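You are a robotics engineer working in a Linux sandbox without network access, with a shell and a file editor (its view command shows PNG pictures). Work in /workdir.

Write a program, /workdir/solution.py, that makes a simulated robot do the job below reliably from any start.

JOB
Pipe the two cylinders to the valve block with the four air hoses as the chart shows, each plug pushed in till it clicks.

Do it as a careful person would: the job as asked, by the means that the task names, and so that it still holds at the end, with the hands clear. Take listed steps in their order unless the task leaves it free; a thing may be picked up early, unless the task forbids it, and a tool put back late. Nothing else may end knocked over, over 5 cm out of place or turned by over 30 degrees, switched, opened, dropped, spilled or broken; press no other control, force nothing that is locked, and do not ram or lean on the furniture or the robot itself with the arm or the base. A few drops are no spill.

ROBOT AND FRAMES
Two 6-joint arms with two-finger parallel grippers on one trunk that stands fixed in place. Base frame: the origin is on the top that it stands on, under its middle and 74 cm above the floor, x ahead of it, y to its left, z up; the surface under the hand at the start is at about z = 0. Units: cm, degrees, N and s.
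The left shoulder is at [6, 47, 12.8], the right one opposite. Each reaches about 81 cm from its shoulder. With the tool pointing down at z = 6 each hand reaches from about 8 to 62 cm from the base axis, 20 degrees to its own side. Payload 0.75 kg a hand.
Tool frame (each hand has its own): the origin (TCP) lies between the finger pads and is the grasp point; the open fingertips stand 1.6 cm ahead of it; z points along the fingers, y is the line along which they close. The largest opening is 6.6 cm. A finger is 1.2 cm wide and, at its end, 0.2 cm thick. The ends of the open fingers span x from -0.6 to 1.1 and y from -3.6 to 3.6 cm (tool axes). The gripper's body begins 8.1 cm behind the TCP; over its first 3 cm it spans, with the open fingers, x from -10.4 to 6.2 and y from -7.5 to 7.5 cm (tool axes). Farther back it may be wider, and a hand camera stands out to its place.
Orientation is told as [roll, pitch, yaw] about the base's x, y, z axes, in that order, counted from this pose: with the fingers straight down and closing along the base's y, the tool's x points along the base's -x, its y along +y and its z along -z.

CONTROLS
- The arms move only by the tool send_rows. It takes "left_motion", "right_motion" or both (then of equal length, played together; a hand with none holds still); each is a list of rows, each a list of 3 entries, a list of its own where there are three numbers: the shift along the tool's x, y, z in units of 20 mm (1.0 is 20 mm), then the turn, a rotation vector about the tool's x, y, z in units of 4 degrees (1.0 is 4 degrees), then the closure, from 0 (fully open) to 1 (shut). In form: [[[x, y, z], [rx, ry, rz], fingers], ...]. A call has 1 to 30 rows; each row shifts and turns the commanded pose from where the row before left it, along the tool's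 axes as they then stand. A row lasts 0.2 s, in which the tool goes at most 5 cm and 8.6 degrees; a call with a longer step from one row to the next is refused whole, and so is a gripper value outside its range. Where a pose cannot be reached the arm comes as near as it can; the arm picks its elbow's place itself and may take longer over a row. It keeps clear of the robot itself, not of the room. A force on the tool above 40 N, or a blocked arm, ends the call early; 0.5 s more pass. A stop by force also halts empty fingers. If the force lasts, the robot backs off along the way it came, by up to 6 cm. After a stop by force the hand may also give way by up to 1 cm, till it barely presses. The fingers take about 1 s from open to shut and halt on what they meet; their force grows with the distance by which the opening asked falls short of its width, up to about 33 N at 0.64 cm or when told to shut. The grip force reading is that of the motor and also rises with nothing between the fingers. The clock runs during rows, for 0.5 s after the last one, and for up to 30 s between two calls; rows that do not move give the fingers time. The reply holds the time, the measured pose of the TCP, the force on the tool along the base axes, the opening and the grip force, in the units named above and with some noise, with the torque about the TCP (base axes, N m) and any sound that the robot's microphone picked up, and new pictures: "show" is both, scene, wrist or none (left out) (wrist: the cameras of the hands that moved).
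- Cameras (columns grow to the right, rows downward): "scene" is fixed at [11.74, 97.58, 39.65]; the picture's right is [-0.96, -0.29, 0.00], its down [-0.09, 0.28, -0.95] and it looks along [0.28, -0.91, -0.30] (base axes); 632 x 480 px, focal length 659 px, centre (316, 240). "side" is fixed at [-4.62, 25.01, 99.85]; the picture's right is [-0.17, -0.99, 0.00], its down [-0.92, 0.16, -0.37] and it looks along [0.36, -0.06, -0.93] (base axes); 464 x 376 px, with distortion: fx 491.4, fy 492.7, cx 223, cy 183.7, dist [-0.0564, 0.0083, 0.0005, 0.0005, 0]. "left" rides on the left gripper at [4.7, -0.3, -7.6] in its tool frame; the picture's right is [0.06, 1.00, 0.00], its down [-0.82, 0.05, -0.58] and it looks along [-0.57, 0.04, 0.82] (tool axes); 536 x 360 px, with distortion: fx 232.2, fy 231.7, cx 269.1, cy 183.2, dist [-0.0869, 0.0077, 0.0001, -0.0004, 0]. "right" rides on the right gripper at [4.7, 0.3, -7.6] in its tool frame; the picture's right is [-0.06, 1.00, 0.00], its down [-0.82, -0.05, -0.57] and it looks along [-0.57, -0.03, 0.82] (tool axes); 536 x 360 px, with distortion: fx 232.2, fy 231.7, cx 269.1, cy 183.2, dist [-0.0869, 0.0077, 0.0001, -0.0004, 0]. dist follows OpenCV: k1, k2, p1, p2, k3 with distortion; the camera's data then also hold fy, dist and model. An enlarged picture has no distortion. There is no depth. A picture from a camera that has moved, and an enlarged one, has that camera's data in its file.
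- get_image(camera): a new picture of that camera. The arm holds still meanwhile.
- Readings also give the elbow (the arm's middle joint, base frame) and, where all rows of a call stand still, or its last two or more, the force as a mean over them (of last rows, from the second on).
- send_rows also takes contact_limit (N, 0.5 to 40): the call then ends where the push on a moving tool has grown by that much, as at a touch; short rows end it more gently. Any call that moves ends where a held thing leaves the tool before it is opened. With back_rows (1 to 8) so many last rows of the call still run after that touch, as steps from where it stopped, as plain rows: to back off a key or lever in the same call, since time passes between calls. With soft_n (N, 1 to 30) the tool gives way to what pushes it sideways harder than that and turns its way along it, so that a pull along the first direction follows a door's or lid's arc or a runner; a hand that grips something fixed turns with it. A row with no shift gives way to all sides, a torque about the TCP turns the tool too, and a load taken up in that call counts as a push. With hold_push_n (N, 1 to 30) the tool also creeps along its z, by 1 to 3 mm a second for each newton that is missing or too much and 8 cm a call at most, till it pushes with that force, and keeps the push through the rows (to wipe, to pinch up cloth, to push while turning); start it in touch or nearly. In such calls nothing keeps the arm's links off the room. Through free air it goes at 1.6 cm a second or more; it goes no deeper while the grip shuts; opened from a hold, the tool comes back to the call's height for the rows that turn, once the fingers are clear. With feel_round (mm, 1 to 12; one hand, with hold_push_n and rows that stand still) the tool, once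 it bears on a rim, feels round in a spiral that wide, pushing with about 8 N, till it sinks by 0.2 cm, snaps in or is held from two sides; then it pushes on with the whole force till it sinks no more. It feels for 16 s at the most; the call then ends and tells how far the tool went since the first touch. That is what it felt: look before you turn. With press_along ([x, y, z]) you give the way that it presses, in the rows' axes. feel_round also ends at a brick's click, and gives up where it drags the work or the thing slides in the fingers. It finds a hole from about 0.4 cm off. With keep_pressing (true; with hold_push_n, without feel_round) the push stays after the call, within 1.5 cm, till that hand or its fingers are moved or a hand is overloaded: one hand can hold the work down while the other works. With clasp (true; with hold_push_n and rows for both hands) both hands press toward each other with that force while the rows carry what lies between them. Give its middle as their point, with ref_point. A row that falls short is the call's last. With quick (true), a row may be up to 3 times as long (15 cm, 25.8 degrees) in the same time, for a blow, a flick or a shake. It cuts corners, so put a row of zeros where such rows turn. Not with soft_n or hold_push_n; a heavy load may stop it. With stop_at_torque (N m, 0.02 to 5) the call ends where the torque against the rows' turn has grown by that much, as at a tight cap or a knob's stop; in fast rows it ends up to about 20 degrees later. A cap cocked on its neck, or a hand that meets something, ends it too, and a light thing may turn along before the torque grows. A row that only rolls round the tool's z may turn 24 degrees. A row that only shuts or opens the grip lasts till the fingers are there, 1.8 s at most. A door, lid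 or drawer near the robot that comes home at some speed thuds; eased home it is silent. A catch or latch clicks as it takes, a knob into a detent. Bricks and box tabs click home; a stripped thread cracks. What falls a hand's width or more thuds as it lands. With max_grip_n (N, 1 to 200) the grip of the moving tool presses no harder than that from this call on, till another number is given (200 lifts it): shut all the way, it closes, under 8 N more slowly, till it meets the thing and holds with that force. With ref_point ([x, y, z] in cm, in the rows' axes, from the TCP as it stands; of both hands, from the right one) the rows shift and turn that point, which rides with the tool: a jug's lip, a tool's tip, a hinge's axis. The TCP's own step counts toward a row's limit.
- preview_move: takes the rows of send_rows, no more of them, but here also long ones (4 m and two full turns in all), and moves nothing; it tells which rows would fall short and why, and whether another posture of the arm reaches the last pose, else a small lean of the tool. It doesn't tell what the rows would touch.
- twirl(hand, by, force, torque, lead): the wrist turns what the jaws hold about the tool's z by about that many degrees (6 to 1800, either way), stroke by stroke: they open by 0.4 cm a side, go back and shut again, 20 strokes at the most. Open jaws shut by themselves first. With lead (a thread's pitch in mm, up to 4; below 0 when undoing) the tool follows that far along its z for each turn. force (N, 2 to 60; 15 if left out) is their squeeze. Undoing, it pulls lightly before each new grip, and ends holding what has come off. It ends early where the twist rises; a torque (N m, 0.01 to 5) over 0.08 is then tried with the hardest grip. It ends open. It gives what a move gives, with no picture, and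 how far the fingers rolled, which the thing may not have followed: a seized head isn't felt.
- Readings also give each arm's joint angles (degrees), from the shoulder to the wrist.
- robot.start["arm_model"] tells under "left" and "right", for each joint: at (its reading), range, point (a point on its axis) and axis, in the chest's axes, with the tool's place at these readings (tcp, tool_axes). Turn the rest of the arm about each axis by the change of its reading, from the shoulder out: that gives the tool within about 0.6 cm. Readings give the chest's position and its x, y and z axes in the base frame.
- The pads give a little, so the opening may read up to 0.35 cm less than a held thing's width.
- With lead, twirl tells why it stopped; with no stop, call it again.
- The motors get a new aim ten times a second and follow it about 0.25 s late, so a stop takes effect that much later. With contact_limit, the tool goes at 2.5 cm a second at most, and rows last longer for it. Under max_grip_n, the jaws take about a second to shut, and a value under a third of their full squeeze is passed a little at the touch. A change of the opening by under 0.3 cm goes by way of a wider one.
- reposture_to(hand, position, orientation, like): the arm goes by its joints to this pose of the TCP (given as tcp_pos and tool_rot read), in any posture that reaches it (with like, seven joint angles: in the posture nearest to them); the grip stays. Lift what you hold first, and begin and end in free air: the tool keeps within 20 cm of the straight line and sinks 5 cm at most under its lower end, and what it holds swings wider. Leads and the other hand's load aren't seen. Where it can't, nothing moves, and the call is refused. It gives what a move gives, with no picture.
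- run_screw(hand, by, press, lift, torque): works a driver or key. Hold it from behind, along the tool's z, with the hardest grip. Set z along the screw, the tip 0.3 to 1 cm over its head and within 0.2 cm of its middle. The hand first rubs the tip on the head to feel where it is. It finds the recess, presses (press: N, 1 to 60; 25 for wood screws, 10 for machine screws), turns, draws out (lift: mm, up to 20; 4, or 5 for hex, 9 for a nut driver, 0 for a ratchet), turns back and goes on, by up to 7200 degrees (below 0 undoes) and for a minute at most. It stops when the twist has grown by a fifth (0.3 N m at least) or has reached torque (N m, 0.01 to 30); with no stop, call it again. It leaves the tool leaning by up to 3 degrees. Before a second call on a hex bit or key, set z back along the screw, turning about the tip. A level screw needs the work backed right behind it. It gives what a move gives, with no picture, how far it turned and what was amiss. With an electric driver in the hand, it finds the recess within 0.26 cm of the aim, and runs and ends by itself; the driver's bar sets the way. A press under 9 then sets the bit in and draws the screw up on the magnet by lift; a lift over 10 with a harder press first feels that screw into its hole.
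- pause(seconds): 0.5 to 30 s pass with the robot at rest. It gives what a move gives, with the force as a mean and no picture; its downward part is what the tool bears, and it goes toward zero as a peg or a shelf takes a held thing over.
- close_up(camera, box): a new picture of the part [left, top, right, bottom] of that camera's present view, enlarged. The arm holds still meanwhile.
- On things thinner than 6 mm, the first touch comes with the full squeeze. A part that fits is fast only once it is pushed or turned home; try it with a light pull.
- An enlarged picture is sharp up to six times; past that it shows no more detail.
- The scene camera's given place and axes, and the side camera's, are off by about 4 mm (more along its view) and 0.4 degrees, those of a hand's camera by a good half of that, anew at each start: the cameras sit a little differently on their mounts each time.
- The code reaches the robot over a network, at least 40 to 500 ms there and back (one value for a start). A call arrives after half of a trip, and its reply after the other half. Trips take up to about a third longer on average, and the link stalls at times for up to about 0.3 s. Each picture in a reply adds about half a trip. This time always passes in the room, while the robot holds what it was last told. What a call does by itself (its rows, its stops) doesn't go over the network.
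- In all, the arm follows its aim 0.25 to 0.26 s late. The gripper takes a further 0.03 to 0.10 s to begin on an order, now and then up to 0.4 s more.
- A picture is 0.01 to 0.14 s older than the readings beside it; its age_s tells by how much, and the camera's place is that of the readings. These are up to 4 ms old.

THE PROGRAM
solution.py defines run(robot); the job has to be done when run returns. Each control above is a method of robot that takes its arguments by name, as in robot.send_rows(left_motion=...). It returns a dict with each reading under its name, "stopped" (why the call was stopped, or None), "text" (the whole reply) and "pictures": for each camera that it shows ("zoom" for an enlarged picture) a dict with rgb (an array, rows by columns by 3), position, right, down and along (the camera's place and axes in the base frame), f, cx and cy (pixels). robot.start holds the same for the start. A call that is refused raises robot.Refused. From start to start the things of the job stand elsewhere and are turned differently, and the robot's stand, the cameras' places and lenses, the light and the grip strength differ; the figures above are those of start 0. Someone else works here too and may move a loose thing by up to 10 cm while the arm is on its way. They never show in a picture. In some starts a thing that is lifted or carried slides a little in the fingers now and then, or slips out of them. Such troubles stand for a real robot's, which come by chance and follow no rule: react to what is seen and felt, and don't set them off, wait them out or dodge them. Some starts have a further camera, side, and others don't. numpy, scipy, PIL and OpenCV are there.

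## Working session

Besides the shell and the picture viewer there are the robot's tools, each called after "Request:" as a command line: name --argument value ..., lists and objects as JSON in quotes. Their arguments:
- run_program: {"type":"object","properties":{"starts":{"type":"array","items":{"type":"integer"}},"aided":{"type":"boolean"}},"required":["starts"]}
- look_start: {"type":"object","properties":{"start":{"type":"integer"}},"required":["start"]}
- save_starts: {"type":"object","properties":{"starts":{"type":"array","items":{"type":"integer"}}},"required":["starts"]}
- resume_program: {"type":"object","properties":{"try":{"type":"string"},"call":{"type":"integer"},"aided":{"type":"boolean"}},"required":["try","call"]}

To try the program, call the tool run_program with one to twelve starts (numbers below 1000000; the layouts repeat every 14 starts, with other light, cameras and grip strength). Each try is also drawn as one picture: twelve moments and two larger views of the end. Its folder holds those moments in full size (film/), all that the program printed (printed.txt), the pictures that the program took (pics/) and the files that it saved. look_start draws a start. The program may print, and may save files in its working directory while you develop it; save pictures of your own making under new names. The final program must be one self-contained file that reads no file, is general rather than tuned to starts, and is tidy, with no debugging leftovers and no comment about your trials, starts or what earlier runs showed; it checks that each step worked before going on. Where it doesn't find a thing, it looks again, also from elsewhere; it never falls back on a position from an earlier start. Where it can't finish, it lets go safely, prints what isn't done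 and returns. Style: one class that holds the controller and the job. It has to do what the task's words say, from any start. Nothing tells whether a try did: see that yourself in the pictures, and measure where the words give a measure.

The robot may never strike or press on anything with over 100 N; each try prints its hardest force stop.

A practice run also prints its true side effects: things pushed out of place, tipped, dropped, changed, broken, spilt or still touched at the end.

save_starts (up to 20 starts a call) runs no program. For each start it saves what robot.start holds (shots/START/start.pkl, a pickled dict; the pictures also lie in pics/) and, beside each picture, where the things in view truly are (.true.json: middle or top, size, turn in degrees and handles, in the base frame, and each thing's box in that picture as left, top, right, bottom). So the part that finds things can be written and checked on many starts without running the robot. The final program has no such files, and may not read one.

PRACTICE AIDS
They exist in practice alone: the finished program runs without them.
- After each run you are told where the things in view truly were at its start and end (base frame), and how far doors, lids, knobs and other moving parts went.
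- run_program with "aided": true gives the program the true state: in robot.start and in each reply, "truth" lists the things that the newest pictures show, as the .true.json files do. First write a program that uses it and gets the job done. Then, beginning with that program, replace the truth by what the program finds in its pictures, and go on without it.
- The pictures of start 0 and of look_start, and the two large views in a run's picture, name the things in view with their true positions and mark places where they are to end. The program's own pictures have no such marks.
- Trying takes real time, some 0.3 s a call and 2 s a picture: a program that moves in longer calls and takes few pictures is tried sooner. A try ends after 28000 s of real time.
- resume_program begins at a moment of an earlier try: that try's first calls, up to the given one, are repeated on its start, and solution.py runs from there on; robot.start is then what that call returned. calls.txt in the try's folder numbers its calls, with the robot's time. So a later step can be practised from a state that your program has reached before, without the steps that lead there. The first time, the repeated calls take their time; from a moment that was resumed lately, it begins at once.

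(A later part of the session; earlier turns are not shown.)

```bash
cd /workdir/dev; cat p3_arm.py
```

```text
from p2_see import *


class Arm:
    """Drives one arm. The left arm's instance does the job, and calls on the right arm's for a second hand.
    Poses are true ones: the readings corrected by the calibration."""

    def __init__(self, robot, side='left', other=None):
        self.robot, self.side, self.shoulder = robot, side, SHOULDERS[side]
        self.sign = np.sign(self.shoulder[1])
        self.other = other or type(self)(robot, 'right', self)
        self.troubles = RuntimeError, robot.Refused
        self.now = robot.start
        self.closure = 0.0
        self.lag = np.zeros(6)
        self.body = np.vstack([lattice(*box) for box in HAND_BOXES])
        picture = robot.start['pictures'][self.side]
        self.gains = grey_gains(picture['rgb'])
        place, axes = self.reading()
        camera_place, camera_axes = camera_pose(picture)
        self.told_mount = axes.T @ (camera_place - place), axes.T @ camera_axes
        self.sightings = []
        self.fingertips = None
        self.adopt(np.r_[np.zeros(11), 23, 15, 0])
        self.chart = np.array([CHART_EDGE, 0, 0])
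        self.wanted, self.seated = {}, {}
        self.expect_hold()
        self.tried = []
        self.clicks = self.pops = 0

    def note(self, *words):
        pass

    def report(self, trouble):
        self.note('TROUBLE', trouble)
        print(f"At {self.now['time']:.0f} s: {trouble}")

    # Kinematics

    def forward(self, q):
        base = spin(2, -q[0])
        elbow = self.shoulder + (base @ spin(1, q[1] + ELBOW_OFFSET))[:, 2] * UPPER_ARM
        fore = base @ spin(1, q[1] + q[2] - 90)
        axes = fore @ spin(0, -q[3]) @ spin(1, q[4]) @ spin(0, -q[5]) @ FLANGE
        return elbow + fore[:, 0] * FOREARM + axes[:, 2] * HAND, axes

    def inverse(self, place, axes):
        """Joint angles for a pose, with the wrist bent forward."""
        wrist = place - axes[:, 2] * HAND - self.shoulder
        far = np.clip(np.linalg.norm(wrist), 1, UPPER_ARM + FOREARM - 1e-3)
        swing = heading_of(wrist)
        rise = 90 - angle_between(wrist, UP)
        upper = np.degrees(np.arccos((UPPER_ARM ** 2 + far ** 2 - FOREARM ** 2) / (2 * UPPER_ARM * far)))
        lower = np.degrees(np.arccos((FOREARM ** 2 + far ** 2 - UPPER_ARM ** 2) / (2 * FOREARM * far)))
        lift = 90 - rise - upper - ELBOW_OFFSET
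        m = (spin(2, swing) @ spin(1, lower - rise)).T @ axes @ FLANGE.T
        return np.array([-swing, lift, lower - rise + 90 - lift, -np.degrees(np.arctan2(m[1, 0], -m[2, 0])),
                         np.degrees(np.arccos(np.clip(m[0, 0], -1, 1))), -np.degrees(np.arctan2(m[0, 1], m[0, 2]))])

    def carry_wrist(self, q, place, point=np.zeros(3)):
        """The first three joints that bring a point of the tool to place while the wrist's joints stay as in q."""
        def where(angles):
            tcp, axes = self.forward(angles)
            return tcp + axes @ point

        q = q.copy()
        for _ in range(12):
            here = where(q)
            miss = place - here
            if miss @ miss < 1e-5:
                break
            slope = np.array([(where(q + d) - here) * 10 for d in np.eye(6)[:3] / 10]).T
            q[:3] += np.clip(np.linalg.solve(slope.T @ slope + 1e-4 * np.eye(3), slope.T @ miss), -10, 10)
        return q

    # Moving

    def call(self, name, **arguments):
        reply = getattr(self.robot, name)(**arguments)
        if self.side + '_tcp_pos' in reply:
            before = self.other.joints()
            self.now = self.other.now = reply
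            self.other.lag = self.other.lag + before - self.other.joints()
        for line in reply['text'].splitlines():
            if line.startswith('heard'):
                self.clicks += 'snap' in line
                self.pops += 'pop' in line
        return reply

    def reading(self):
        axes = Rotation.from_euler('xyz', self.now[self.side + '_tool_rot'], degrees=True).as_matrix()
        return np.array(self.now[self.side + '_tcp_pos']), axes @ FINGERS_DOWN

    def joints(self):
        return self.inverse(*self.reading()) + self.offsets

    def pose(self):
        return self.forward(self.joints())

    def force(self):
        return np.array(self.now[self.side + '_ft_force'])

    def opening(self):
        return self.now[self.side + '_gripper_width']

    def posture(self, place, axes):
        """The joint angles for a pose, or None where it is not within easy reach."""
        q = self.inverse(place, axes)
        read = q - self.offsets
        wrist = place - axes[:, 2] * HAND - self.shoulder
        easy = ((read > JOINT_LOW + 4).all() and (read < JOINT_HIGH - 3).all() and read[2] > 24 and read[4] > 18
                and np.hypot(*wrist[:2]) > 12)
        return q if easy else None

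    def send(self, poses, **options):
        place, axes = self.reading()
        rows = []
        for goal in poses:
            for next_place, next_axes in poses_between((place, axes), goal, 4.8, 24 if options.get('quick') else 8.4):
                rows.append([(axes.T @ (next_place - place) / 2).tolist(),
                             (turn_between(axes, next_axes) / 4).tolist(), self.closure])
                place, axes = next_place, next_axes
        for first in range(0, len(rows), 30):
            reply = self.call('send_rows', **{self.side + '_motion': rows[first:first + 30]}, **options)
            if reply['stopped']:
                self.lag = self.other.lag = np.zeros(6)
                raise RuntimeError(reply['stopped'])
        return reply

    def follow(self, postures, **options):
        """Runs through postures. A joint that turns back is first led across the play of its friction.
        The lag is how far each joint's command lies ahead of the joint."""
        last = self.joints()
        play = before = np.clip(self.lag, -JOINT_PLAY, JOINT_PLAY)
        aims = []
        for q in postures:
            play = np.where(abs(q - last) > 0.03, np.sign(q - last) * JOINT_PLAY, play)
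            aims.append(self.forward(q - self.offsets + play - before))
            last = q
        reply = self.send(aims, **options)
        self.lag = self.lag + play - before + last - self.joints() if len(aims) == 1 else play
        return reply

    def lead(self, lag):
        """Sets how far each joint's command lies ahead of the joint."""
        q = self.joints()
        self.send([self.forward(q - self.offsets + lag - self.lag)])
        self.lag = q + lag - self.joints()

    def relax(self):
        self.lead(np.zeros(6))

    def line(self, place, axes=None, step=3.0, **options):
        start = self.pose()
        end = place, start[1] if axes is None else axes
        postures = [self.inverse(*pose) for pose in poses_between(start, end, step)]
        if min(q[4] for q in postures) < 10:
            raise RuntimeError('the wrist would come too straight on the way')
        return self.follow(postures, **options)

    def shift(self, by, **options):
        return self.line(self.pose()[0] + by, **options)

    def grip(self, opening):
        self.closure = 1 - opening / FULL_OPENING
        return self.follow([self.joints()])

    def where(self, point):
        place, axes = self.pose()
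        return place + axes @ point

    def nudge(self, point, by):
        """A small move of a point of the tool. The wrist, whose joints stick and slip, is left as it is."""
        q = self.joints()
        change = self.carry_wrist(q, self.where(point) + by, point) - q
        return self.follow([q + change * (abs(change) > JOINT_SLIGHT)])

    def dip(self, point):
        """How a point of the tool moves, and the shoulder turns, for 1 cm that the shoulder alone lowers it."""
        change = np.eye(6)[1] / 10
        place, axes = self.forward(self.joints() + change)
        way = place + axes @ point - self.where(point)
        return way / -way[2], change / -way[2]

    def creep(self, point, target, height, within=0.06, tries=6):
        """Brings a point of the tool to a height from which the shoulder alone lowers it on to the target."""
        for _ in range(tries):
            way = self.dip(point)[0]
            miss = target - way * height - self.where(point)
            if np.linalg.norm(miss + way * miss[2]) < within and abs(miss[2]) < 0.1 + within:
                break
            self.nudge(point, miss * min(1, 1.5 / np.linalg.norm(miss)))

    def leg(self, start, end, arches):
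        """Postures between two others: the wrist's joints turn evenly, the TCP runs straight or in an arch."""
        first, last = self.forward(start)[0], self.forward(end)[0]
        best = None
        for arch in arches:
            postures = [self.carry_wrist(start + (end - start) * t,
                                         first + (last - first) * t + UP * arch * min(1, 4 * t, 4 - 4 * t))
                        for t in np.linspace(0, 1, 21)[1:]]
            free = min(min(self.room(*self.forward(q), 3)) for q in postures[1:-2])
            if not ((postures - self.offsets > JOINT_LOW) & (postures - self.offsets < JOINT_HIGH)).all():
                free -= 10
            if best is None or free > best[0] + 0.3:
                best = free, postures
            if free > 2:
                break
        if best[0] < 2: self.note('leg', round(best[0], 1), end.round())
        return best[1]

    def travel(self, *goals, arches=(0, 4, 8, 14), step=3.0):
        path = [self.joints()]
        for goal in goals:
            end = self.posture(*goal)
            if end is None:
                raise RuntimeError('a pose on the way is out of reach')
            path += self.leg(path[-1], end, arches)
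        postures, last = [], self.forward(path[0])
        for a, b in zip(path, path[1:]):
            for t in np.arange(1, 13) / 12:
                q = a + (b - a) * t
                pose = self.forward(q)
                if np.linalg.norm(pose[0] - last[0]) > step or np.linalg.norm(turn_between(last[1], pose[1])) > 6:
                    postures.append(q)
                    last = pose
        return self.follow(postures + [path[-1]])

    # Room to move

    def on_plate(self, x, y, z=0.0):
        return self.origin + self.plate_axes @ [x, y, z]

    def plate_spot(self, points):
        return (points - self.origin) @ self.plate_axes

    def over_plate(self, x, y, z, yaw, tilt, roll=0):
        return self.on_plate(x, y, z), self.plate_axes @ tool_axes(yaw, tilt, roll)

    def reachable(self, spots):
        return (self.over_plate(*spot) for spot in spots if self.posture(*self.over_plate(*spot)) is not None)

    def port(self, name):
        return self.on_plate(*PORTS[name], PORT_TOP)

    def board(self):
        """The middle of the chart's lower edge, and its axes: backward, to the left and up the board."""
        return self.on_plate(*self.chart[:2]), self.plate_axes @ spin(2, self.chart[2]) @ spin(1, CHART_LEAN)

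    def clearance(self, points, graze=0.0):
        """Each point's distance from the fittings, the robot's post and base, and the chart, which may be grazed."""
        local = self.plate_spot(points)
        boxes = np.vstack([FITTINGS] + [[x - 0.7, x + 0.7, y - 0.7, y + 0.7, PORT_TOP, 9]
                                        for x, y in (PORTS[name] for name in self.seated)])
        out = np.maximum(boxes[:, 0::2] - local[:, None], local[:, None] - boxes[:, 1::2])
        fittings = (np.linalg.norm(np.maximum(out, 0), axis=2) + np.minimum(out.max(2), 0)).min(1)
        place, axes = self.board()
        board = (points - place) @ axes
        chart = np.maximum.reduce([-board[:, 0], abs(board[:, 1]) - CHART_HALF_WIDTH, board[:, 2] - CHART_LENGTH])
        post = np.hypot(points[:, 0], points[:, 1]) - 6
        base = np.hypot(*(points - self.shoulder)[:, :2].T) - np.where(points[:, 2] < 10, 11, 7)
        return np.minimum.reduce([fittings, chart + graze, post, base])

    def room(self, place, axes, opening):
        body = place + self.body @ axes.T
        fingers = place + finger_points(opening).reshape(-1, 3) @ axes.T
        return min(self.clearance(body).min(), body[:, 2].min()), self.clearance(fingers, 0.5).min()

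    # Looking and calibrating

    def look(self, at=None, times=1.0):
        """A view of the hand's camera, enlarged round a place where one is given."""
        if at is None:
            picture = self.call('get_image', camera=self.side)['pictures'][self.side]
        else:
            whole = self.placed(self.view_of(self.robot.start['pictures'][self.side]), self.joints() - self.offsets)
            size = np.array(whole.rgb.shape[1::-1])
            half = size / times / 2
            middle = np.clip(project(whole, at), half, size - half)
            box = [int(edge) for edge in (*(middle - half), *(middle + half))]
            picture = self.call('close_up', camera=self.side, box=box)['pictures']['zoom']
        return self.view_of(picture)

    def view_of(self, picture):
        place, axes = camera_pose(picture)
        axes = axes @ self.told_mount[1].T
        view = SimpleNamespace(rgb=picture['rgb'] * self.gains, bend=picture.get('dist', (0, 0)),
                               focal=np.array([picture['f'], picture.get('fy', picture['f'])]),
                               middle=np.array([picture['cx'], picture['cy']]))
        return self.placed(view, self.inverse(place - axes @ self.told_mount[0], axes))

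    def placed(self, view, read):
        place, axes = self.forward(read + self.offsets)
        return SimpleNamespace(**{**vars(view), 'read': read, 'tool': (place, axes),
                                  'place': place + axes @ self.mount[0], 'axes': axes @ self.mount[1]})

    def in_hand(self, view):
        return SimpleNamespace(**{**vars(view), 'place': self.mount[0], 'axes': self.mount[1]})

    def adopt(self, x):
        """Takes a calibration: five joint offsets, the camera's shift and turn, the plate's place and yaw."""
        self.calibration = x
        self.offsets = np.r_[0, x[:5]]
        self.mount = self.told_mount[0] + x[5:8], turn(x[8:11]) @ self.told_mount[1]
        self.origin, self.plate_axes = np.r_[x[11:13], 0], spin(2, x[13])

    def calibrate(self):
        """Fits the calibration to all sightings and returns their typical miss in pixels."""
        spread = np.r_[0.7, 0.7, 4, 4, 4, [0.25] * 3, [0.3] * 3, 1e3, 1e3, 1e3]

        def misses(x):
            self.adopt(x)
            parts = [project(self.placed(view, view.read), np.array([self.port(name) for name in names])) - pixels
                     for view, names, pixels in self.sightings]
            if self.fingertips is not None:
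                parts.append((project(self.in_hand(self.sightings[0][0]), FINGERTIPS) - self.fingertips) / 2)
            return np.concatenate(parts).ravel()

        fit = least_squares(lambda x: np.r_[misses(x) / 0.4, x / spread], self.calibration, loss='soft_l1', f_scale=2)
        return np.percentile(abs(misses(fit.x)), 75)

    def sight_ports(self, view):
        """Names the rings in a view and calibrates with them."""
        first = not self.sightings
        pixels = find_rings(view)
        seen = on_plane(view, pixels, UP * PORT_TOP)
        most_turn, most_shift = (60, 30) if first else (15, 6)
        pairs = match_pattern(seen, np.array([self.port(name) for name in PORTS]), most_turn, most_shift, 0.5)
        if len(pairs) < (6 if first else 5):
            return False
        self.sightings.append((view, [list(PORTS)[k] for k, _ in pairs], pixels[[n for _, n in pairs]]))
        self.calibrate()
        self.note('ports', len(pairs), self.calibration)
        return True

    def find_plate(self, poses):
        """Looks for the ports from these poses, then calibrates the arm on them from further ones."""
        self.closure, self.sightings, self.fingertips = 0.0, [], None
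        self.adopt(np.r_[np.zeros(11), self.calibration[11:]])
        for pose in poses:
            self.travel(pose)
            view = self.look()
            gains = grey_gains(view.rgb)
            self.gains, view.rgb = self.gains * gains, view.rgb * gains
            if self.sight_ports(view):
                break
        else:
            raise RuntimeError('the plate was not found')
        brightest = view.rgb.max(-1)
        for pose in self.reachable(CALIBRATION_POSES[self.side]):
            self.travel(pose, step=3.5)
            view = self.look()
            self.sight_ports(view)
            brightest = np.maximum(brightest, view.rgb.max(-1))
        self.fingertips = find_fingertips(brightest, project(self.in_hand(view), FINGERTIPS))
        miss = self.calibrate()
        self.note('calibrated', len(self.sightings), round(miss, 2), self.calibration)
        if len(self.sightings) < 3 or miss > 1.5:
            self.sightings = []
            raise RuntimeError(f'the {self.side} arm could not be calibrated on the ports')
```

View /workdir/v/a.png

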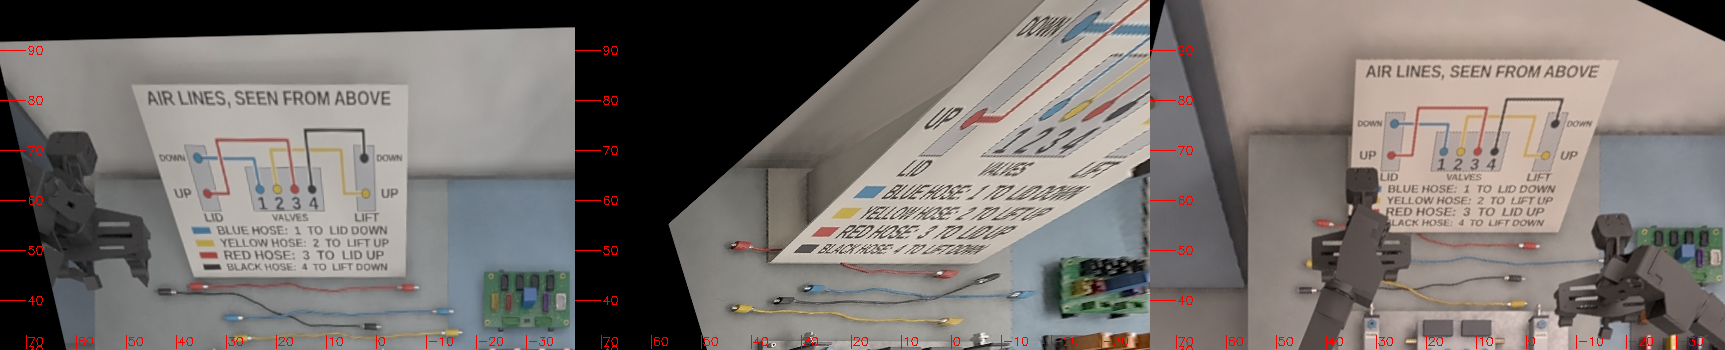

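```bash
cd /workdir/dev; sed -n 330,880p p4_job.py
```

```text
            if place[2] < height - 1 and self.posture(goal, axes) is not None:
                return [(goal, axes)]
        return []

    def measure_lying(self, colour, centre, along, doubt):
        """Measures a plug from close by, and how much of other hoses lies beside its barrel, ahead of it and behind."""
        view = self.look(centre, 3)
        hulls = [cv2.convexHull(project(view, finger[:12]).astype(np.float32)) for finger in self.fingers_in(view)]
        fit = fit_lying_plug(view, colour, centre, along, doubt, hulls)
        if fit.support < 0.18 or fit.centre[2] < -0.5:
            self.note('lying', None, view=view, fits=[fit])
            return None
        fit.along = unit(fit.along * (1 - UP))
        axes = frame_of(fit.along, np.cross(UP, fit.along))
        free = 1 - covered(view, [*self.fingers_in(view), fit.centre + turned(BARREL) @ axes.T], 3)
        inks = {other: tint(view.rgb, other)[1] * free for other in COLOURS[1:]}

        def clutter(lengthwise, across, colours):
            spots = fit.centre + lattice(lengthwise, across, (-0.35, -0.35), (9, 25, 1)) @ axes.T
            seen = np.max([sample(inks[other], project(view, spots.reshape(25, 9, 3))) for other in colours], 0)
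            return (seen > 0.5).mean() * np.ptp(across)

        others = [other for other in inks if other != colour]
        fit.beside = clutter((-0.9, 0.9), (-1.4, 1.4), others)
        fit.ahead, fit.behind = clutter((2.3, 3.3), (-0.7, 0.7), others), clutter((-3.3, -2.3), (-0.7, 0.7), others)
        self.note('lying', fit.centre, fit.along, round(fit.support, 2), 'clutter', np.array([fit.beside, fit.ahead, fit.behind]), view=view, fits=[fit])
        return fit

    def part_hoses(self, plug, ends):
        """Sets the nearly shut fingers down at one end of a plug and opens them, to sweep other hoses aside.
        Returns the end at which that could be done: 1 for the pin's, -1 for the hose's, else None."""
        for end, opening in product(ends, (3.6, 2.4)):
            grasp = self.plan_grasp(plug.centre + plug.along * (3.05 * end + 0.15), plug.along, opening)
            if grasp and abs(grasp.skew) < 15 and np.linalg.norm(turn_between(self.pose()[1], grasp.axes)) < 45:
                self.closure = 1 - 0.7 / FULL_OPENING
                self.line(grasp.place + UP * 2.2, grasp.axes, step=1.0)
                self.set_down(UP * GRIP_AHEAD, grasp.place + grasp.axes[:, 2] * GRIP_AHEAD)
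                self.grip(opening + 0.8)
                self.shift(UP * 4)
                return end
        return None

    def set_down(self, point, aim):
        """Lowers the fingers in steps, and no further than to where they meet something."""
        self.creep(point, aim + UP, 0.4, within=0.15, tries=2)
        for height in (0.6, 0, -0.05):
            if self.force()[2] < 13:
                self.nudge(point, aim + UP * height - self.where(point))
        self.note('down', self.where(point) - aim)
        if (self.where(point) - aim)[2] > 0.8:
            raise RuntimeError('the fingers are blocked on their way down')

    def close_in(self, colour, centre, along):
        """Brings the open hand over a plug and measures it from there. It may have been moved meanwhile."""
        parted = []
        for _ in range(7):
            grasp = self.plan_any_grasp(centre, along)
            if grasp is None:
                return None
            self.closure = 0.0
            far = np.linalg.norm(self.pose()[0] - centre) > 12
            self.travel(*(self.rise() if far else []), (grasp.place + UP * 7, grasp.axes))
            seen = [(score - 0.03 * np.linalg.norm(at - centre), at, way)
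                    for score, at, way in self.loose_plugs(self.look(), colour)]
            score, at, way = max(seen, key=lambda plug: plug[0], default=(0, centre, along))
            self.note('near', round(score, 2), at, way)
            if score < 0.55:
                return None
            if np.linalg.norm(at - centre) < 2 and angle_between(way, along) < 25:
                plug = self.measure_lying(colour, at, way, 0.6)
                if plug is None or plug.beside < 0.06 or len(parted) > 2:
                    return plug
                ends = (-1, 1) if plug.ahead > plug.behind + 0.05 else (1, -1)
                parted.append(self.part_hoses(plug, sorted(ends, key=parted.count)))
                if parted[-1] is None:
                    return plug
            centre, along = at, way
        return None

    def check_hold(self, colour, view=None):
        """Measures the plug between the fingers, and notes which other hoses show right beside it."""
        if not 0.95 < self.opening() < 1.4:
            raise RuntimeError('the plug is not between the fingers')
        view = self.in_hand(view or self.look(self.where(HELD_CENTRE), 2.5))
        fit = fit_held_plug(view, colour, self.held.centre, self.held.along)
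        fit.tip = fit.centre + fit.along * PLUG_HALF
        fit.shallow = (fit.centre - HELD_CENTRE) @ np.cross(HELD_ALONG, np.eye(3)[1])
        barrel = [fit.centre + turned(BARREL) @ frame_of(fit.along, np.eye(3)[1]).T]
        inside, round_it = covered(view, barrel) > 0, covered(view, barrel, 18) > 0
        inks = {ink: tint(view.rgb, ink)[1] > 0.5 for ink in COLOURS}
        fit.company = {ink for ink in COLOURS[1:] if ink != colour and inks[ink][round_it].sum() > 120}
        self.note('held', fit.centre - HELD_CENTRE, round(angle_between(fit.along, UP), 1), round(fit.along[1] * 57, 1), np.array([fit.support, fit.metal, fit.shallow, inks[colour][inside].mean()]), fit.company or '', view=view, fits=[fit])
        if fit.support < 0.15 or inks[colour][inside].mean() < 0.25:
            raise RuntimeError('the plug is not seen between the fingers')
        off = np.linalg.norm(fit.centre - HELD_CENTRE - HELD_ALONG * 0.25)
        if not 38 < angle_between(fit.along, UP) < 85 or off > 0.8:
            raise RuntimeError('the plug has slipped in the fingers')
        self.held = fit

    def expect_hold(self):
        self.held = SimpleNamespace(centre=HELD_CENTRE, along=HELD_ALONG, tip=HELD_CENTRE + HELD_ALONG * PLUG_HALF)

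    def carries_other_hose(self, colour, along):
        """Tells whether a hose that shows beside the lifted plug stays there when the hand moves."""
        company = self.held.company
        aside = np.cross(UP, along)
        aside = aside * np.sign(aside[0])
        for step in (UP - aside * 2.5, UP * 2 - along * 2.5, UP * 2 + aside * 1.5):
            if company:
                self.shift(step)
                self.check_hold(colour)
                company = company & self.held.company
        return bool(company)

    def take(self, colour, plug, choosy):
        """Picks a plug up and returns the grasp."""
        grasp = self.plan_any_grasp(plug.centre, plug.along)
        if grasp is None:
            raise RuntimeError('the plug is out of reach')
        self.note('grasp', round(grasp.cost, 1), grasp.skew, grasp.angle, grasp.way)
        if np.linalg.norm(turn_between(self.pose()[1], grasp.axes)) > 35:
            self.travel((grasp.place + UP * 7, grasp.axes))
        self.closure = 1 - grasp.opening / FULL_OPENING
        self.line(grasp.place + UP * 2.2, grasp.axes, step=1.0)
        closer = self.measure_lying(colour, plug.centre, plug.along, 0.3)
        centre = closer.centre if closer and closer.support > 0.6 * plug.support else plug.centre
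        self.set_down(UP * GRIP_AHEAD, np.r_[centre[:2], max(centre[2], 0.4)] - plug.along * 0.15)
        self.grip(0)
        self.shift(UP * 7)
        if not grasp.firm:
            return grasp
        self.expect_hold()
        self.check_hold(colour)
        if self.pops or choosy and self.carries_other_hose(colour, plug.along):
            self.shift(UP * (centre[2] + 2 - self.where(HELD_CENTRE)[2]))
            self.grip(4)
            raise RuntimeError('another hose was taken along')
        if choosy and self.held.shallow > 0.3:
            raise RuntimeError('the plug is not held well')
        return grasp

    def sighted_plugs(self, colour):
        """Loose plugs of a colour that the hand can take, as seen from one place after another. A hose is best
        begun at its left end, away from the finished loops. A plug that was twice tried in vain is passed over."""
        anchors = [self.port(name) for name in self.seated if self.seated[name] == colour]
        awkward = []
        for pose in self.reachable(SURVEY_POSES):
            self.closure = 0.0
            self.travel(*self.rise(), pose)
            handy = []
            for score, centre, along in self.loose_plugs(self.look(), colour)[:4]:
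                y = self.plate_spot(centre)[1]
                tries = sum(np.linalg.norm(centre - spot) < 1.2 for spot in self.tried)
                tethered = all(np.linalg.norm(centre - anchor) < HOSE_LENGTH for anchor in anchors)
                grasp = score > 0.7 and y > WORK_EDGE and tries < 2 and tethered and self.plan_any_grasp(centre, along)
                if score > 0.62: self.note('plug', round(score, 2), self.plate_spot(centre), round(heading_of(along)), tries, grasp and (round(grasp.cost, 1), grasp.firm))
                if grasp:
                    rank = min(score, 1.05) + 0.003 * y - 0.02 * grasp.cost - 0.2 * tries - 0.1 * (not grasp.firm)
                    easy = (anchors or y > LOOPS_EDGE) and (grasp.firm or score > 0.95)
                    (handy if easy else awkward).append((rank, centre, along))
            yield from sorted(handy, key=lambda plug: plug[0])[-1:]
        yield from sorted(awkward, key=lambda plug: plug[0])[-1:]

    def find_plug(self, colour):
        for _, centre, along in self.sighted_plugs(colour):
            self.tried.append(centre)
            plug = self.close_in(colour, centre, along)
            if plug:
                return plug
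        self.tried.clear()
        return None

    def first_reachable(self, poses):
        for pose in poses:
            if self.posture(*pose) is not None and min(self.room(*pose, 3)) > 1:
                return [pose]
        return []

    def waypoints(self, *spots):
        """Poses over the plate, each moved ahead or tilted as far as its reach needs."""
        return [pose for spot in spots for pose in self.first_reachable(
            self.over_plate(*np.add(spot, (dx, 0, 0, 0, tilt))) for dx in (0, 2, 4, 7) for tilt in (0, 8, 16))]

    def slide_out(self):
        """Poses that draw a hose from under the others and lift it: lengthwise to the left, though not over the
        table's edge, or else forward from under the finished loops."""
        place, axes = self.pose()
        x, y, _ = self.plate_spot(place)
        if y < LOOPS_EDGE:
            return [pose for z in (10, 24) for pose in self.first_reachable(
                (self.on_plate(ahead, y, z), axes) for ahead in (23, 21, 19, x))]
        return self.waypoints((np.clip(x, 14, 20), 44, 4.5, -90, -30), (np.clip(x, 14, 20) - 2, 37, 24, -90, -30))

    def swing_tail(self, name, *first):
        """Lifts the hose till it hangs. Returns the poses that then trail it toward a port, taut,
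        so that its free end comes to lie where the hand can take it."""
        *hang, heading = TRAILS[name]
        yaw, trail = min(heading, 52), PORTS[name] + level(heading)[:2] * 16
        self.travel(*first, *self.waypoints((13, 26, 39, -20, 20), (*hang, 37, yaw, 22)))
        return self.waypoints((*trail, max(22, 37 - 0.45 * np.linalg.norm(hang - trail)), yaw, 22))

    def lift_tail(self, name, anchor):
        """Poses that carry the free end of a hose, whose other end is in the port anchor, over the finished loops."""
        place, axes = self.pose()
        place = place + level(heading_of(self.port(anchor) - place)) * 6
        return (self.first_reachable((np.r_[place[:2], z], axes) for z in (TRAVEL_HEIGHT, 17, 14))
                + self.first_reachable([self.hover(self.port(name), self.plan_entry(name), 13)]))

    # Plugging in

    def entry_axes(self, heading):
        return grip_axes(-UP, np.cross(UP, level(heading))) @ grip_axes(self.held.along, np.eye(3)[1]).T

    def plan_entry(self, name, near=None):
        """The heading of the hand for pushing the held plug straight down into a port."""
        best = None
        wanted, weight = (-100 if name.startswith('LID') else -25, 0.02) if near is None else (near, 0.06)
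        for heading in range(-120, 46, 5):
            axes = self.entry_axes(heading)
            place = self.port(name) + UP * 1.2 - axes @ self.held.centre
            back = place - axes[:, 2] * 4
            postures = [self.posture(spot, axes) for spot in (place, back, back + UP * 9, place + UP * 10)]
            if any(q is None for q in postures):
                continue
            body, fingers = self.room(place, axes, 2.4)
            cost = (abs(heading - wanted) * weight + 2 * max(0, 2.5 - body) + 3 * max(0, 0.6 - fingers)
                    + max(0, 1.5 - self.room(back, axes, 2.4)[0]) + 0.1 * max(0, 35 - postures[0][4]))
            if body > 0.3 and fingers > 0 and (best is None or cost < best[0]):
                best = cost, heading
        self.note('entry', name, best)
        if best is None:
            raise RuntimeError('the plug sits too awkwardly in the fingers')
        return best[1]

    def hover(self, top, heading, height):
        axes = self.entry_axes(heading)
        return top + UP * height - axes @ self.held.tip, axes

    def sight_port(self, name, top, doubt):
        """Measures the held plug and the port under it in one picture and returns the port's middle."""
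        view = self.look((self.where(self.held.centre - self.held.along) + top) / 2, 2.2)
        self.check_hold(self.wanted[name], view)
        fit = fit_port(view, top, doubt, self.held.hulls)
        self.note('port', fit.centre - self.port(name), round(fit.support, 2), 'tip', self.where(self.held.tip) - fit.centre, 'tilt', self.pose()[1] @ self.held.along * 57, view=view, fits=[self.held, fit])
        return fit.centre if fit.support > 0.3 else top

    def enter(self, top):
        """Lowers the pin into the port, feeling round for it if need be. Tells whether it is in."""
        tip = self.held.tip
        for step in (0.45 - self.depth(top), 0.25, 0.25, 0.25):
            self.follow([self.joints() + self.dip(tip)[1] * step])
            self.note('sunk', self.where(tip) - top)
            if self.depth(top) > 0.3 or self.force()[2] > 5.5:
                break
        if self.depth(top) < 0.3:
            self.call('send_rows', left_motion=[[[0, 0, 0], [0, 0, 0], 1]] * 5, hold_push_n=7, feel_round=3,
                      press_along=(self.reading()[1].T @ -UP).tolist())
            self.lag = np.zeros(6)
            self.note('FELT', self.where(tip) - top)
        miss = self.where(tip) - top
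        return miss[2] < -0.3 and np.hypot(*miss[:2]) < 0.6

    def bear(self, start, push):
        """Bears straight down on the held plug with a force, or pulls it up. The joints are soft: each is led by
        as much as its share of the load bends it, and only the shoulder moves on from the posture start."""
        shoulder = np.eye(6)[1]
        poses = map(self.forward, [start, *(start + np.eye(6) / 10)])
        heights = [(place + axes @ self.held.tip)[2] for place, axes in poses]
        levers = (heights[0] - np.array(heights[1:])) / np.radians(10)
        self.lead((start - self.joints()) * (1 - shoulder) + np.sign(push) * JOINT_PLAY * shoulder
                  + push * levers / JOINT_STIFFNESS)

    def depth(self, top):
        return (top - self.where(self.held.tip))[2]

    def press(self, top, clicks):
        """Presses the plug till it has clicked and is home."""
        start, since_click = self.joints(), 0
        for push in (8, 12, 15, 18, 20, 22, 24):
            clicked = self.clicks > clicks
            if self.depth(top) > (0.93 if clicked else 1.3) or since_click > 1:
                break
            self.bear(start, push)
            since_click += clicked and push > 8
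            self.note('push', push, self.where(self.held.tip) - top, self.joints() - start, clicked)

    def pull_up(self, top):
        start = self.joints()
        for pull in (8, 14, 19, 24, 27, 30):
            if self.depth(top) > 0.3:
                self.bear(start, -pull)
        self.relax()
        if self.depth(top) > 0.3:
            raise RuntimeError('the plug does not come out')
        for _ in range(2):
            self.nudge(self.held.tip, UP * np.clip(self.depth(top) + 1.4, 0, 1.2))

    def release(self, name):
        self.seated[name] = self.wanted[name]
        self.tried.clear()
        self.grip(2.4)
        self.shift(-self.pose()[1][:, 2] * 4, step=1.5)
        self.shift(UP * 9)

    def insert(self, name, via):
        heading = self.plan_entry(name)
        top = self.port(name)
        place, axes = self.hover(top, heading, 9)
        self.travel(*via, (place - level(heading) * 2, axes))
        self.check_hold(self.wanted[name])
        earlier, heading = heading, self.plan_entry(name, heading)
        if abs(heading - earlier) > 10:
            self.travel(self.hover(top, heading, 9))
        self.line(*self.hover(top, heading, 1.8), step=2.0)
        clicks = self.clicks
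        for _ in range(3):
            top = self.sight_port(name, top, 0.6)
            if angle_between(self.pose()[1] @ self.held.along, -UP) > 3:
                self.line(*self.hover(top, heading, 1.2), step=1.0)
            self.creep(self.held.tip, top, 0.7, within=0.2, tries=3)
            top = self.sight_port(name, top, 0.3)
            self.creep(self.held.tip, top, 0.35)
            self.note('aim', self.where(self.held.tip) - top)
            if self.enter(top):
                self.press(top, clicks)
            self.note('RESULT', name, self.clicks > clicks, self.where(self.held.tip) - top, self.lag)
            self.relax()
            if self.clicks > clicks:
                break
            self.sight_port(name, top, 0.3)
            self.pull_up(top)
        else:
            raise RuntimeError(f'the plug did not click into {name}')
        self.release(name)

    # Checking and mending

    def check_port(self, name):
        """Tells whether the right plug stands in a port, and whether it is home. Looks from several sides if not."""
        shows = []
        spots = [(*(PORTS[name] - level(yaw)[:2] * 17.5), TRAVEL_HEIGHT, yaw, 5) for yaw in CHECK_HEADINGS]
        for pose in self.reachable(spots):
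            if min(self.room(*pose, 1)) < 2:
                continue
            self.closure = 1 - 1 / FULL_OPENING
            self.travel(*self.rise(), pose)
            view = self.look(self.port(name) + UP, 5)
            seen = colour_over_port(view, self.wanted[name], self.port(name), (0.32, 0.38, 0.44, 0.5, 1.7, 2.0, 2.3))
            self.note('check', name, seen, round(angle_between(view.place - self.port(name), UP)), view=view)
            shows.append(seen[4:].min() > 0.6)
            if any(shows) and seen[:4].min() > 0.6:
                return True, True
        return sum(shows) >= min(max(len(shows), 1), 2), False

    def take_standing(self, name):
        """Takes the plug that stands in a port, the way it was put there."""
        self.expect_hold()
        top = self.port(name)
        place, axes = self.hover(top, self.plan_entry(name), -0.7)
        back = place - axes[:, 2] * 4
        self.closure = 1 - 2.4 / FULL_OPENING
        self.travel(*self.rise(), (back + UP * 9, axes))
        self.line(back, axes, step=1.5)
        self.line(place, axes, step=1.0)
        self.creep(self.held.tip, top - UP * 0.7, 0, within=0.12, tries=4)
        self.grip(0)
        self.relax()
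        self.check_hold(self.wanted[name])

    def reseat(self, name):
        self.seated.pop(name, None)
        try:
            self.take_standing(name)
            self.press(self.port(name), self.clicks)
        finally:
            self.relax()
            self.release(name)

    def replug(self, name):
        """Lays a hose's free end out afresh, by way of the end that is in a port."""
        self.seated.pop(name)
        try:
            self.take_standing(name)
            self.pull_up(self.port(name))
            self.check_hold(self.wanted[name])
        except RuntimeError:
            self.relax()
            self.release(name)
            raise
        self.pops = 0
        self.insert(name, self.swing_tail(name, *self.rise()))

    # The job

    def anchor(self, name):
        """The port that already holds the other end of a port's hose, or None."""
        return next((other for other in self.seated if other != name and self.seated[other] == self.wanted[name]), None)

    def lay_down(self, name, x, way=1, angle=GRIP_ANGLE):
        """Lays a port's plug down where it is easy to take, pointing to the left."""
        anchor = self.anchor(name)
        y, heading = (min(PORTS[anchor][1] + 22, 33), 65) if anchor else (33, 90)
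        yaw = heading - 180 * (way > 0)
        self.travel(*self.rise(), *self.waypoints(*((x, y, z, yaw, angle - 90) for z in (TRAVEL_HEIGHT, 2.2))))
        self.grip(2.4)
        self.shift(UP * 6)

    def let_go(self, name, x):
        """Lays down a plug that the hand may hold, and leaves the hand open in free air."""
        with suppress(*self.troubles):
            self.relax()
            if self.closure == 1 and self.opening() > 0.8:
                return self.lay_down(name, x)
        with suppress(*self.troubles):
            self.grip(2.4)
            self.shift(UP * 6)

    def stray_hoses(self, names):
        """Those of the ports whose hose shows no plug to the left of where the loops will hang."""
        self.closure = 0.0
        for pose in self.reachable(SURVEY_POSES[:3]):
            if names:
                self.travel(*self.rise(), pose)
                view = self.look()
                names = [name for name in names if not any(
                    score > 0.8 and self.plate_spot(centre)[1] > LOOPS_EDGE
                    for score, centre, _ in self.loose_plugs(view, self.wanted[name]))]
        return names

    def gather(self, names):
        """Draws stray hoses over to the left before further loops are made over them."""
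        for name in self.stray_hoses(names):
            self.note('STRAY', name)
            for x in (18, 15, 21):
                try:
                    plug = self.find_plug(self.wanted[name])
                    if plug and self.plate_spot(plug.centre)[1] < LOOPS_EDGE:
                        grasp = self.take(self.wanted[name], plug, True)
                        self.travel(*self.slide_out())
                        self.lay_down(name, x, grasp.way, grasp.angle)
                    break
                except self.troubles as trouble:
                    self.report(trouble)
                    self.let_go(name, x)

    def connect(self, name, attempt):
        colour, anchor, x = self.wanted[name], self.anchor(name), (18, 15, 21)[attempt % 3]
        try:
            plug = self.find_plug(colour)
            if plug:
                grasp = self.take(colour, plug, attempt < CHOOSY_ATTEMPTS)
                if not grasp.firm:
                    self.lay_down(name, x, grasp.way, grasp.angle)
                elif anchor:
                    self.insert(name, self.lift_tail(name, anchor))
                else:
                    self.insert(name, self.swing_tail(name, *self.slide_out()))
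            elif self.check_port(name)[0]:
                self.reseat(name)
            elif anchor and self.check_port(anchor)[0]:
                self.replug(anchor)
            elif anchor:
                del self.seated[anchor]
            else:
                raise RuntimeError(f'no {colour} plug was found within reach')
        except self.troubles as trouble:
            self.report(trouble)
            self.let_go(name, x)

    def connect_all(self, stuck):
        """Does one hose after the other, and goes back to any that was heard to come out again."""
        colours = [self.wanted[name] for name in ORDER]
        names = sorted(ORDER, key=lambda name: colours.index(self.wanted[name]))
        attempts = Counter(dict.fromkeys(stuck, ATTEMPTS))
        while True:
            if self.pops:
                self.pops = 0
                self.seated = {name: colour for name, colour in self.seated.items() if self.check_port(name)[0]}
            left = [name for name in names if name not in self.seated and attempts[self.wanted[name]] < ATTEMPTS]
            if not left:
                return
            colour = self.wanted[left[0]]
            if not attempts[colour]:
                self.gather([name for name in names[::2] if name in left[1:] and not self.anchor(name)])
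            self.connect(left[0], attempts[colour])
            attempts[colour] += 1

    def check_all(self):
        """Looks at each port, presses a raised plug home again, and returns the ports that are not right."""
        wrong = []
        for name in sorted(PORTS, key=lambda name: PORTS[name][1]):
            stands, home = self.check_port(name)
            if stands and not home:
                try:
                    self.reseat(name)
                except self.troubles as trouble:
                    self.report(trouble)
                stands, home = self.check_port(name)
            self.seated.pop(name, None)
            if stands:
                self.seated[name] = self.wanted[name]
            if not home:
                wrong.append(name)
        return wrong

    def survey(self):
        self.other.line(np.array([25, -40, 25.0]), FINGERS_DOWN)
        self.find_plate((np.array([x, y, 30.0]), FINGERS_DOWN) for x, y in PLATE_SPOTS)
        self.other.adopt(np.r_[np.zeros(11), self.calibration[11:]])
        self.wanted = self.read_chart()

    def free_hoses(self):
        """Returns the colours of the hoses that stay caught."""
        stuck = []
        for colour, side in self.caught_hoses():
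            arm = self if side == self.sign else self.other
            arm.chart = self.chart
            try:
                if not arm.free_hose(colour):
                    stuck.append(colour)
            finally:
                self.chart = arm.chart
                if arm is self.other:
                    arm.rest()
        return stuck

    def run(self):
        wrong = None
        for _ in range(4):
            try:
                if not self.wanted:
                    self.survey()
                wrong = None
                self.connect_all(self.free_hoses())
                wrong = self.check_all()
                if not wrong:
                    break
            except self.troubles as trouble:
                self.report(trouble)
                self.relax()
        for arm in (self.other, self):
            with suppress(*self.troubles):
                arm.rest()
        print('DONE', self.seated, self.pops)
        if wrong is None:
            wrong = [name for name in PORTS if name not in self.seated]
        if wrong:
            print('Not done: the plugs for', ', '.join(wrong))
```

```bash
cd /workdir/dev; cat p1_geo.py; cat exp_free.py; cat stub.py; cat ed.py; cat /workdir/solution.py
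```

```text
from collections import Counter
from contextlib import suppress
from itertools import product
from types import SimpleNamespace

import cv2
import numpy as np
from scipy import ndimage
from scipy.optimize import least_squares, linear_sum_assignment
from scipy.spatial.transform import Rotation

UP = np.array([0.0, 0.0, 1.0])
COLOURS = ('black', 'blue', 'red', 'yellow')

# The plate, in its own frame: the origin lies on the table under the middle of the valve row.
PORTS = {'1': (0, 5.4), '2': (0, 1.8), '3': (0, -1.8), '4': (0, -5.4),
         'LID DOWN': (5.6, 16.5), 'LID UP': (-0.8, 16.5),
         'LIFT DOWN': (5.6, -16.5), 'LIFT UP': (-0.8, -16.5)}
PORT_TOP = 4.6
# From right to left, so that the hand, which comes from the left, keeps out of the finished loops.
ORDER = ('LIFT DOWN', '4', '2', 'LIFT UP', '1', 'LID DOWN', 'LID UP', '3')
FITTINGS = np.array(
    [[-5.3, 9.7, -23, 23, 0, 0.8], [-2.8, 6.3, -7.6, 7.6, 0, 3.8], [3, 6.2, -6.6, 6.6, 0, 5],
     [2.4, 3.6, -9.8, 9.8, 1.6, 2.8]]
    + [box for y in (-16.5, 16.5) for box in ([-4, 7.6, y - 1.6, y + 1.6, 0, 3.9],
                                              [7.6, 10.2, y - 0.6, y + 0.6, 1.6, 2.8])]
    + [[x - 0.9, x + 0.9, y - 0.9, y + 0.9, 0, PORT_TOP] for x, y in PORTS.values()])

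# Turned parts as (place along the axis, radius). A plug's axis runs from its middle to its pin.
BARREL = ((1.235, 0.555), (1.15, 0.632), (-1.16, 0.632), (-1.36, 0.485))
PIN = ((2.21, 0.15), (1.98, 0.27), (1.235, 0.27))
FERRULE = ((-1.36, 0.41), (-2.16, 0.29))
COLLAR = ((0, 0.72), (-0.06, 0.828), (-0.3, 0.828))
MOUTH = ((0, 0.395),)
PLUG_RADIUS, PLUG_HALF, HOSE_RADIUS, HOSE_LENGTH = 0.65, 2.2, 0.3, 42

# The chart: its lower edge ahead of the valve row, its size, and each port's dot as (to the left, up the board).
CHART_EDGE, CHART_HALF_WIDTH, CHART_LENGTH, CHART_LEAN = 25.2, 21.0, 30.5, 31
CHART_DOTS = {'1': (4.55, 16.25), '2': (1.55, 16.25), '3': (-1.55, 16.25), '4': (-4.55, 16.25),
              'LID DOWN': (13.8, 21), 'LID UP': (13.8, 15.5), 'LIFT DOWN': (-13.8, 21), 'LIFT UP': (-13.8, 15.5)}

# The arms.
SHOULDERS = {'left': np.array([6.0, 47.0, 12.8]), 'right': np.array([6.0, -47.0, 12.8])}
UPPER_ARM, FOREARM, HAND, ELBOW_OFFSET = 30.585, 30.0, 19.97, 11.227
JOINT_LOW = np.array([-175, -104, 2, -175, -105, -175.0])
JOINT_HIGH = np.array([175, 70, 178, 175, 126, 175.0])
JOINT_PLAY = np.array([0.12, 0.5, 0.3, 0, 0, 0])
JOINT_SLIGHT = np.array([0.04, 0.15, 0.07, 0, 0, 0])
JOINT_STIFFNESS = np.array([1.0, 3.5, 3.5, 0.95, 2.8, 1.0])  # N m per degree
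FLANGE = np.array([[0, 0, 1.0], [0, 1, 0], [-1, 0, 0]])
FINGERS_DOWN = np.diag([-1.0, 1.0, -1.0])
FULL_OPENING = 6.6
GRIP_ANGLE = 60
FIRM_ANGLES, OTHER_ANGLES = (GRIP_ANGLE, 65, 55), (75, 90, 105, 120)
GRIP_AHEAD = 1.2
FINGERTIPS = np.array([[0.88, -3.3, 1.6], [0.88, 3.3, 1.6]])
FINGER_SECTIONS = ((1.6, -0.6, 0.9, 0, 0.2), (0.4, -0.8, 1.2, 0, 0.8), (-1, -1.1, 1.5, 0.1, 1.4),
                   (-2.5, -1.4, 1.9, 0.3, 2), (-4, -1.8, 2.3, 0.5, 2.4), (-5.5, -2, 2.6, 0.7, 2.6),
                   (-7, -1.5, 1.5, 0.8, 2.6))
HAND_BOXES = (((-2.2, 2.4), (-7.5, 7.5), (-10.8, -8.1), (3, 9, 2)), ((4, 6.2), (-1.2, 1.2), (-9.6, -7.5), (2, 2, 2)),
              ((-10.4, -4), (-2.3, 2.3), (-12.5, -8.6), (4, 3, 2)), ((-2.7, 2.7), (-3, 3), (-21, -13), (2, 2, 3)))

HELD_ALONG = np.array([np.sin(np.radians(GRIP_ANGLE)), 0, np.cos(np.radians(GRIP_ANGLE))])
HELD_CENTRE = UP * GRIP_AHEAD + HELD_ALONG * 0.15
TRAVEL_HEIGHT = 21
ATTEMPTS, CHOOSY_ATTEMPTS = 14, 8
# On the plate: what lies right of WORK_EDGE is not part of the job; finished loops hang right of LOOPS_EDGE.
WORK_EDGE, LOOPS_EDGE = -34, 9
PULL_ANGLE, TOW_HEIGHT = 10, 2.5
# Where a hose is let hang, and along which heading from its first port it is then trailed.
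TRAILS = {'1': (18.5, 30, 53), '2': (17, 27.5, 55), '3': (17, 27, 55), '4': (17, 27, 56),
          'LID DOWN': (27, 31.5, 35), 'LID UP': (25, 31, 30), 'LIFT DOWN': (15, 27, 64), 'LIFT UP': (15, 27, 56)}

# Poses to look from: the tool's place on the plate, with its yaw, tilt and roll.
PLATE_SPOTS = ((22, 17), (28, 17), (17, 20), (24, 27), (26, 7), (34, 17))
RIGHT_PLATE_POSES = ((0, -13, 27, 10, 5, 15), (3, -10, 24, 10, 0, 35), (-2, -10, 28, 20, 0, 25))
CALIBRATION_POSES = {'left': ((3, 9, 20, 10, -10, 30), (3, -6, 20, 0, 0, 20), (3, 1, 20, 5, -5, -25),
                              (5, 4, 22, -45, -10, -25), (-5, 9, 23, -30, 30, 20), (-12, 10, 29, -40, 30, 25)),
                     'right': ((1, -15, 27, 0, 5, 10), (9, -16, 27, 0, -10, 45), (1, -12, 25, 5, 10, 40),
                               (3, -11, 21, 15, 0, 45), (2, -14, 25, 50, 5, 30))}
CHART_POSES = ((2, 3, 25, 0, 70), (0, 14, 26, -25, 60), (6, 0, 27, 0, 62), (4, 8, 23, -12, 68))
EDGE_POSES = ((10, -5, 24, -35, 12), (15, 24, 27, 0, 0))
CATCH_POSES = ((6, -2, 0, 0), (9, -2, 0, 8), (9, 2, -35, 15), (12, 5, -40, 25), (14, 8, -40, 35))
CHECK_HEADINGS = (-45, -80, -20, -110, 20, -135)
SURVEY_POSES = ((13, 19, 29, 0, 0), (14, 31, 27, 0, 0), (14, 4, 27, 0, 0), (2, 16, 30, 0, -5), (4, -4, 28, 0, -5),
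                (20, 28, 26, 20, 10), (-6, 4, 30, 0, -10), (12, -12, 25, -20, 5))


# Geometry

def unit(v):
    return np.asarray(v, float) / np.linalg.norm(v)


def turn(axis, degrees=1.0):
    return Rotation.from_rotvec(np.asarray(axis, float) * np.radians(degrees)).as_matrix()


def spin(axis, degrees):
    """Rotation about base axis 0, 1 or 2."""
    c, s = np.cos(np.radians(degrees)), np.sin(np.radians(degrees))
    i, j = (axis + 1) % 3, (axis + 2) % 3
    m = np.eye(3)
    m[i, i], m[i, j], m[j, i], m[j, j] = c, -s, s, c
    return m


def turn_between(a, b):
    """Rotation vector in degrees, about the axes of a, that turns a into b."""
    return Rotation.from_matrix(a.T @ b).as_rotvec(degrees=True)


def angle_between(a, b):
    return np.degrees(np.arccos(np.clip(unit(a) @ unit(b), -1, 1)))


def level(degrees):
    return spin(2, degrees)[:, 0]


def heading_of(v):
    return np.degrees(np.arctan2(v[1], v[0]))


def frame_of(along, across):
    across = unit(across - along * (across @ along))
    return np.array([along, across, np.cross(along, across)]).T


def grip_axes(along, across, angle=GRIP_ANGLE):
    """Tool axes that hold a plug pointing along, with the jaws closing across it."""
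    return frame_of(along, across) @ spin(1, 90 - angle)


def tool_axes(yaw, tilt, roll=0):
    """Fingers that lean by tilt from straight down toward the heading yaw."""
    return spin(2, yaw) @ spin(1, -tilt) @ spin(0, roll) @ FINGERS_DOWN


def box_corners(box):
    return lattice(box[0:2], box[2:4], box[4:6], (2, 2, 2))


def poses_between(start, end, step, degrees=6):
    twist = turn_between(start[1], end[1])
    count = int(np.ceil(max(1, np.linalg.norm(end[0] - start[0]) / step, np.linalg.norm(twist) / degrees)))
    return [(start[0] + (end[0] - start[0]) * t, start[1] @ turn(twist, t)) for t in np.arange(1, count + 1) / count]


def lattice(x, y, z, counts):
    spans = [np.linspace(*span, n) for span, n in zip((x, y, z), counts)]
    return np.array(np.meshgrid(*spans)).reshape(3, -1).T


def turned(profile):
    """Points on the surface of a turned part."""
    angles = np.linspace(0, 2 * np.pi, 48, endpoint=False)
    return np.vstack([np.c_[np.full(48, s), r * np.cos(angles), r * np.sin(angles)] for s, r in profile])


def finger_points(opening):
    """The corners of the two fingers, in the tool's frame."""
    return np.array([[[x, side * (opening / 2 + y), z] for z, x0, x1, y0, y1 in FINGER_SECTIONS
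                      for x in (x0, x1) for y in (y0, y1)] for side in (-1, 1)])
from devlog import *
class F(X):
    def run(s):
        s.survey()
        print('stuck',s.free_hoses())
        s.rest();s.call('get_image',camera='scene')
        for pose in s.reachable(SURVEY_POSES[:1]): s.travel(pose);s.look()
        print('DONE')
    n=[0]
    def shot(s):
        s.n[0]+=1
        if s.n[0]%4==0: s.call('get_image',camera='scene')
import sys; sys.path.insert(0,'/workdir/dev')
from devlog import *
def run(robot): X(robot).go()
def sub(f,a,b,n=1):
    s=open(f).read();assert a in s,(f,a);open(f,'w').write(s.replace(a,b,n))
def cut(f,a,b,new):
    s=open(f).read();i=s.index(a);j=s.index(b,i);open(f,'w').write(s[:i]+new+s[j:])
import sys; sys.path.insert(0,'/workdir/dev')
from exp_free import *
def run(robot): F(robot).go()
```

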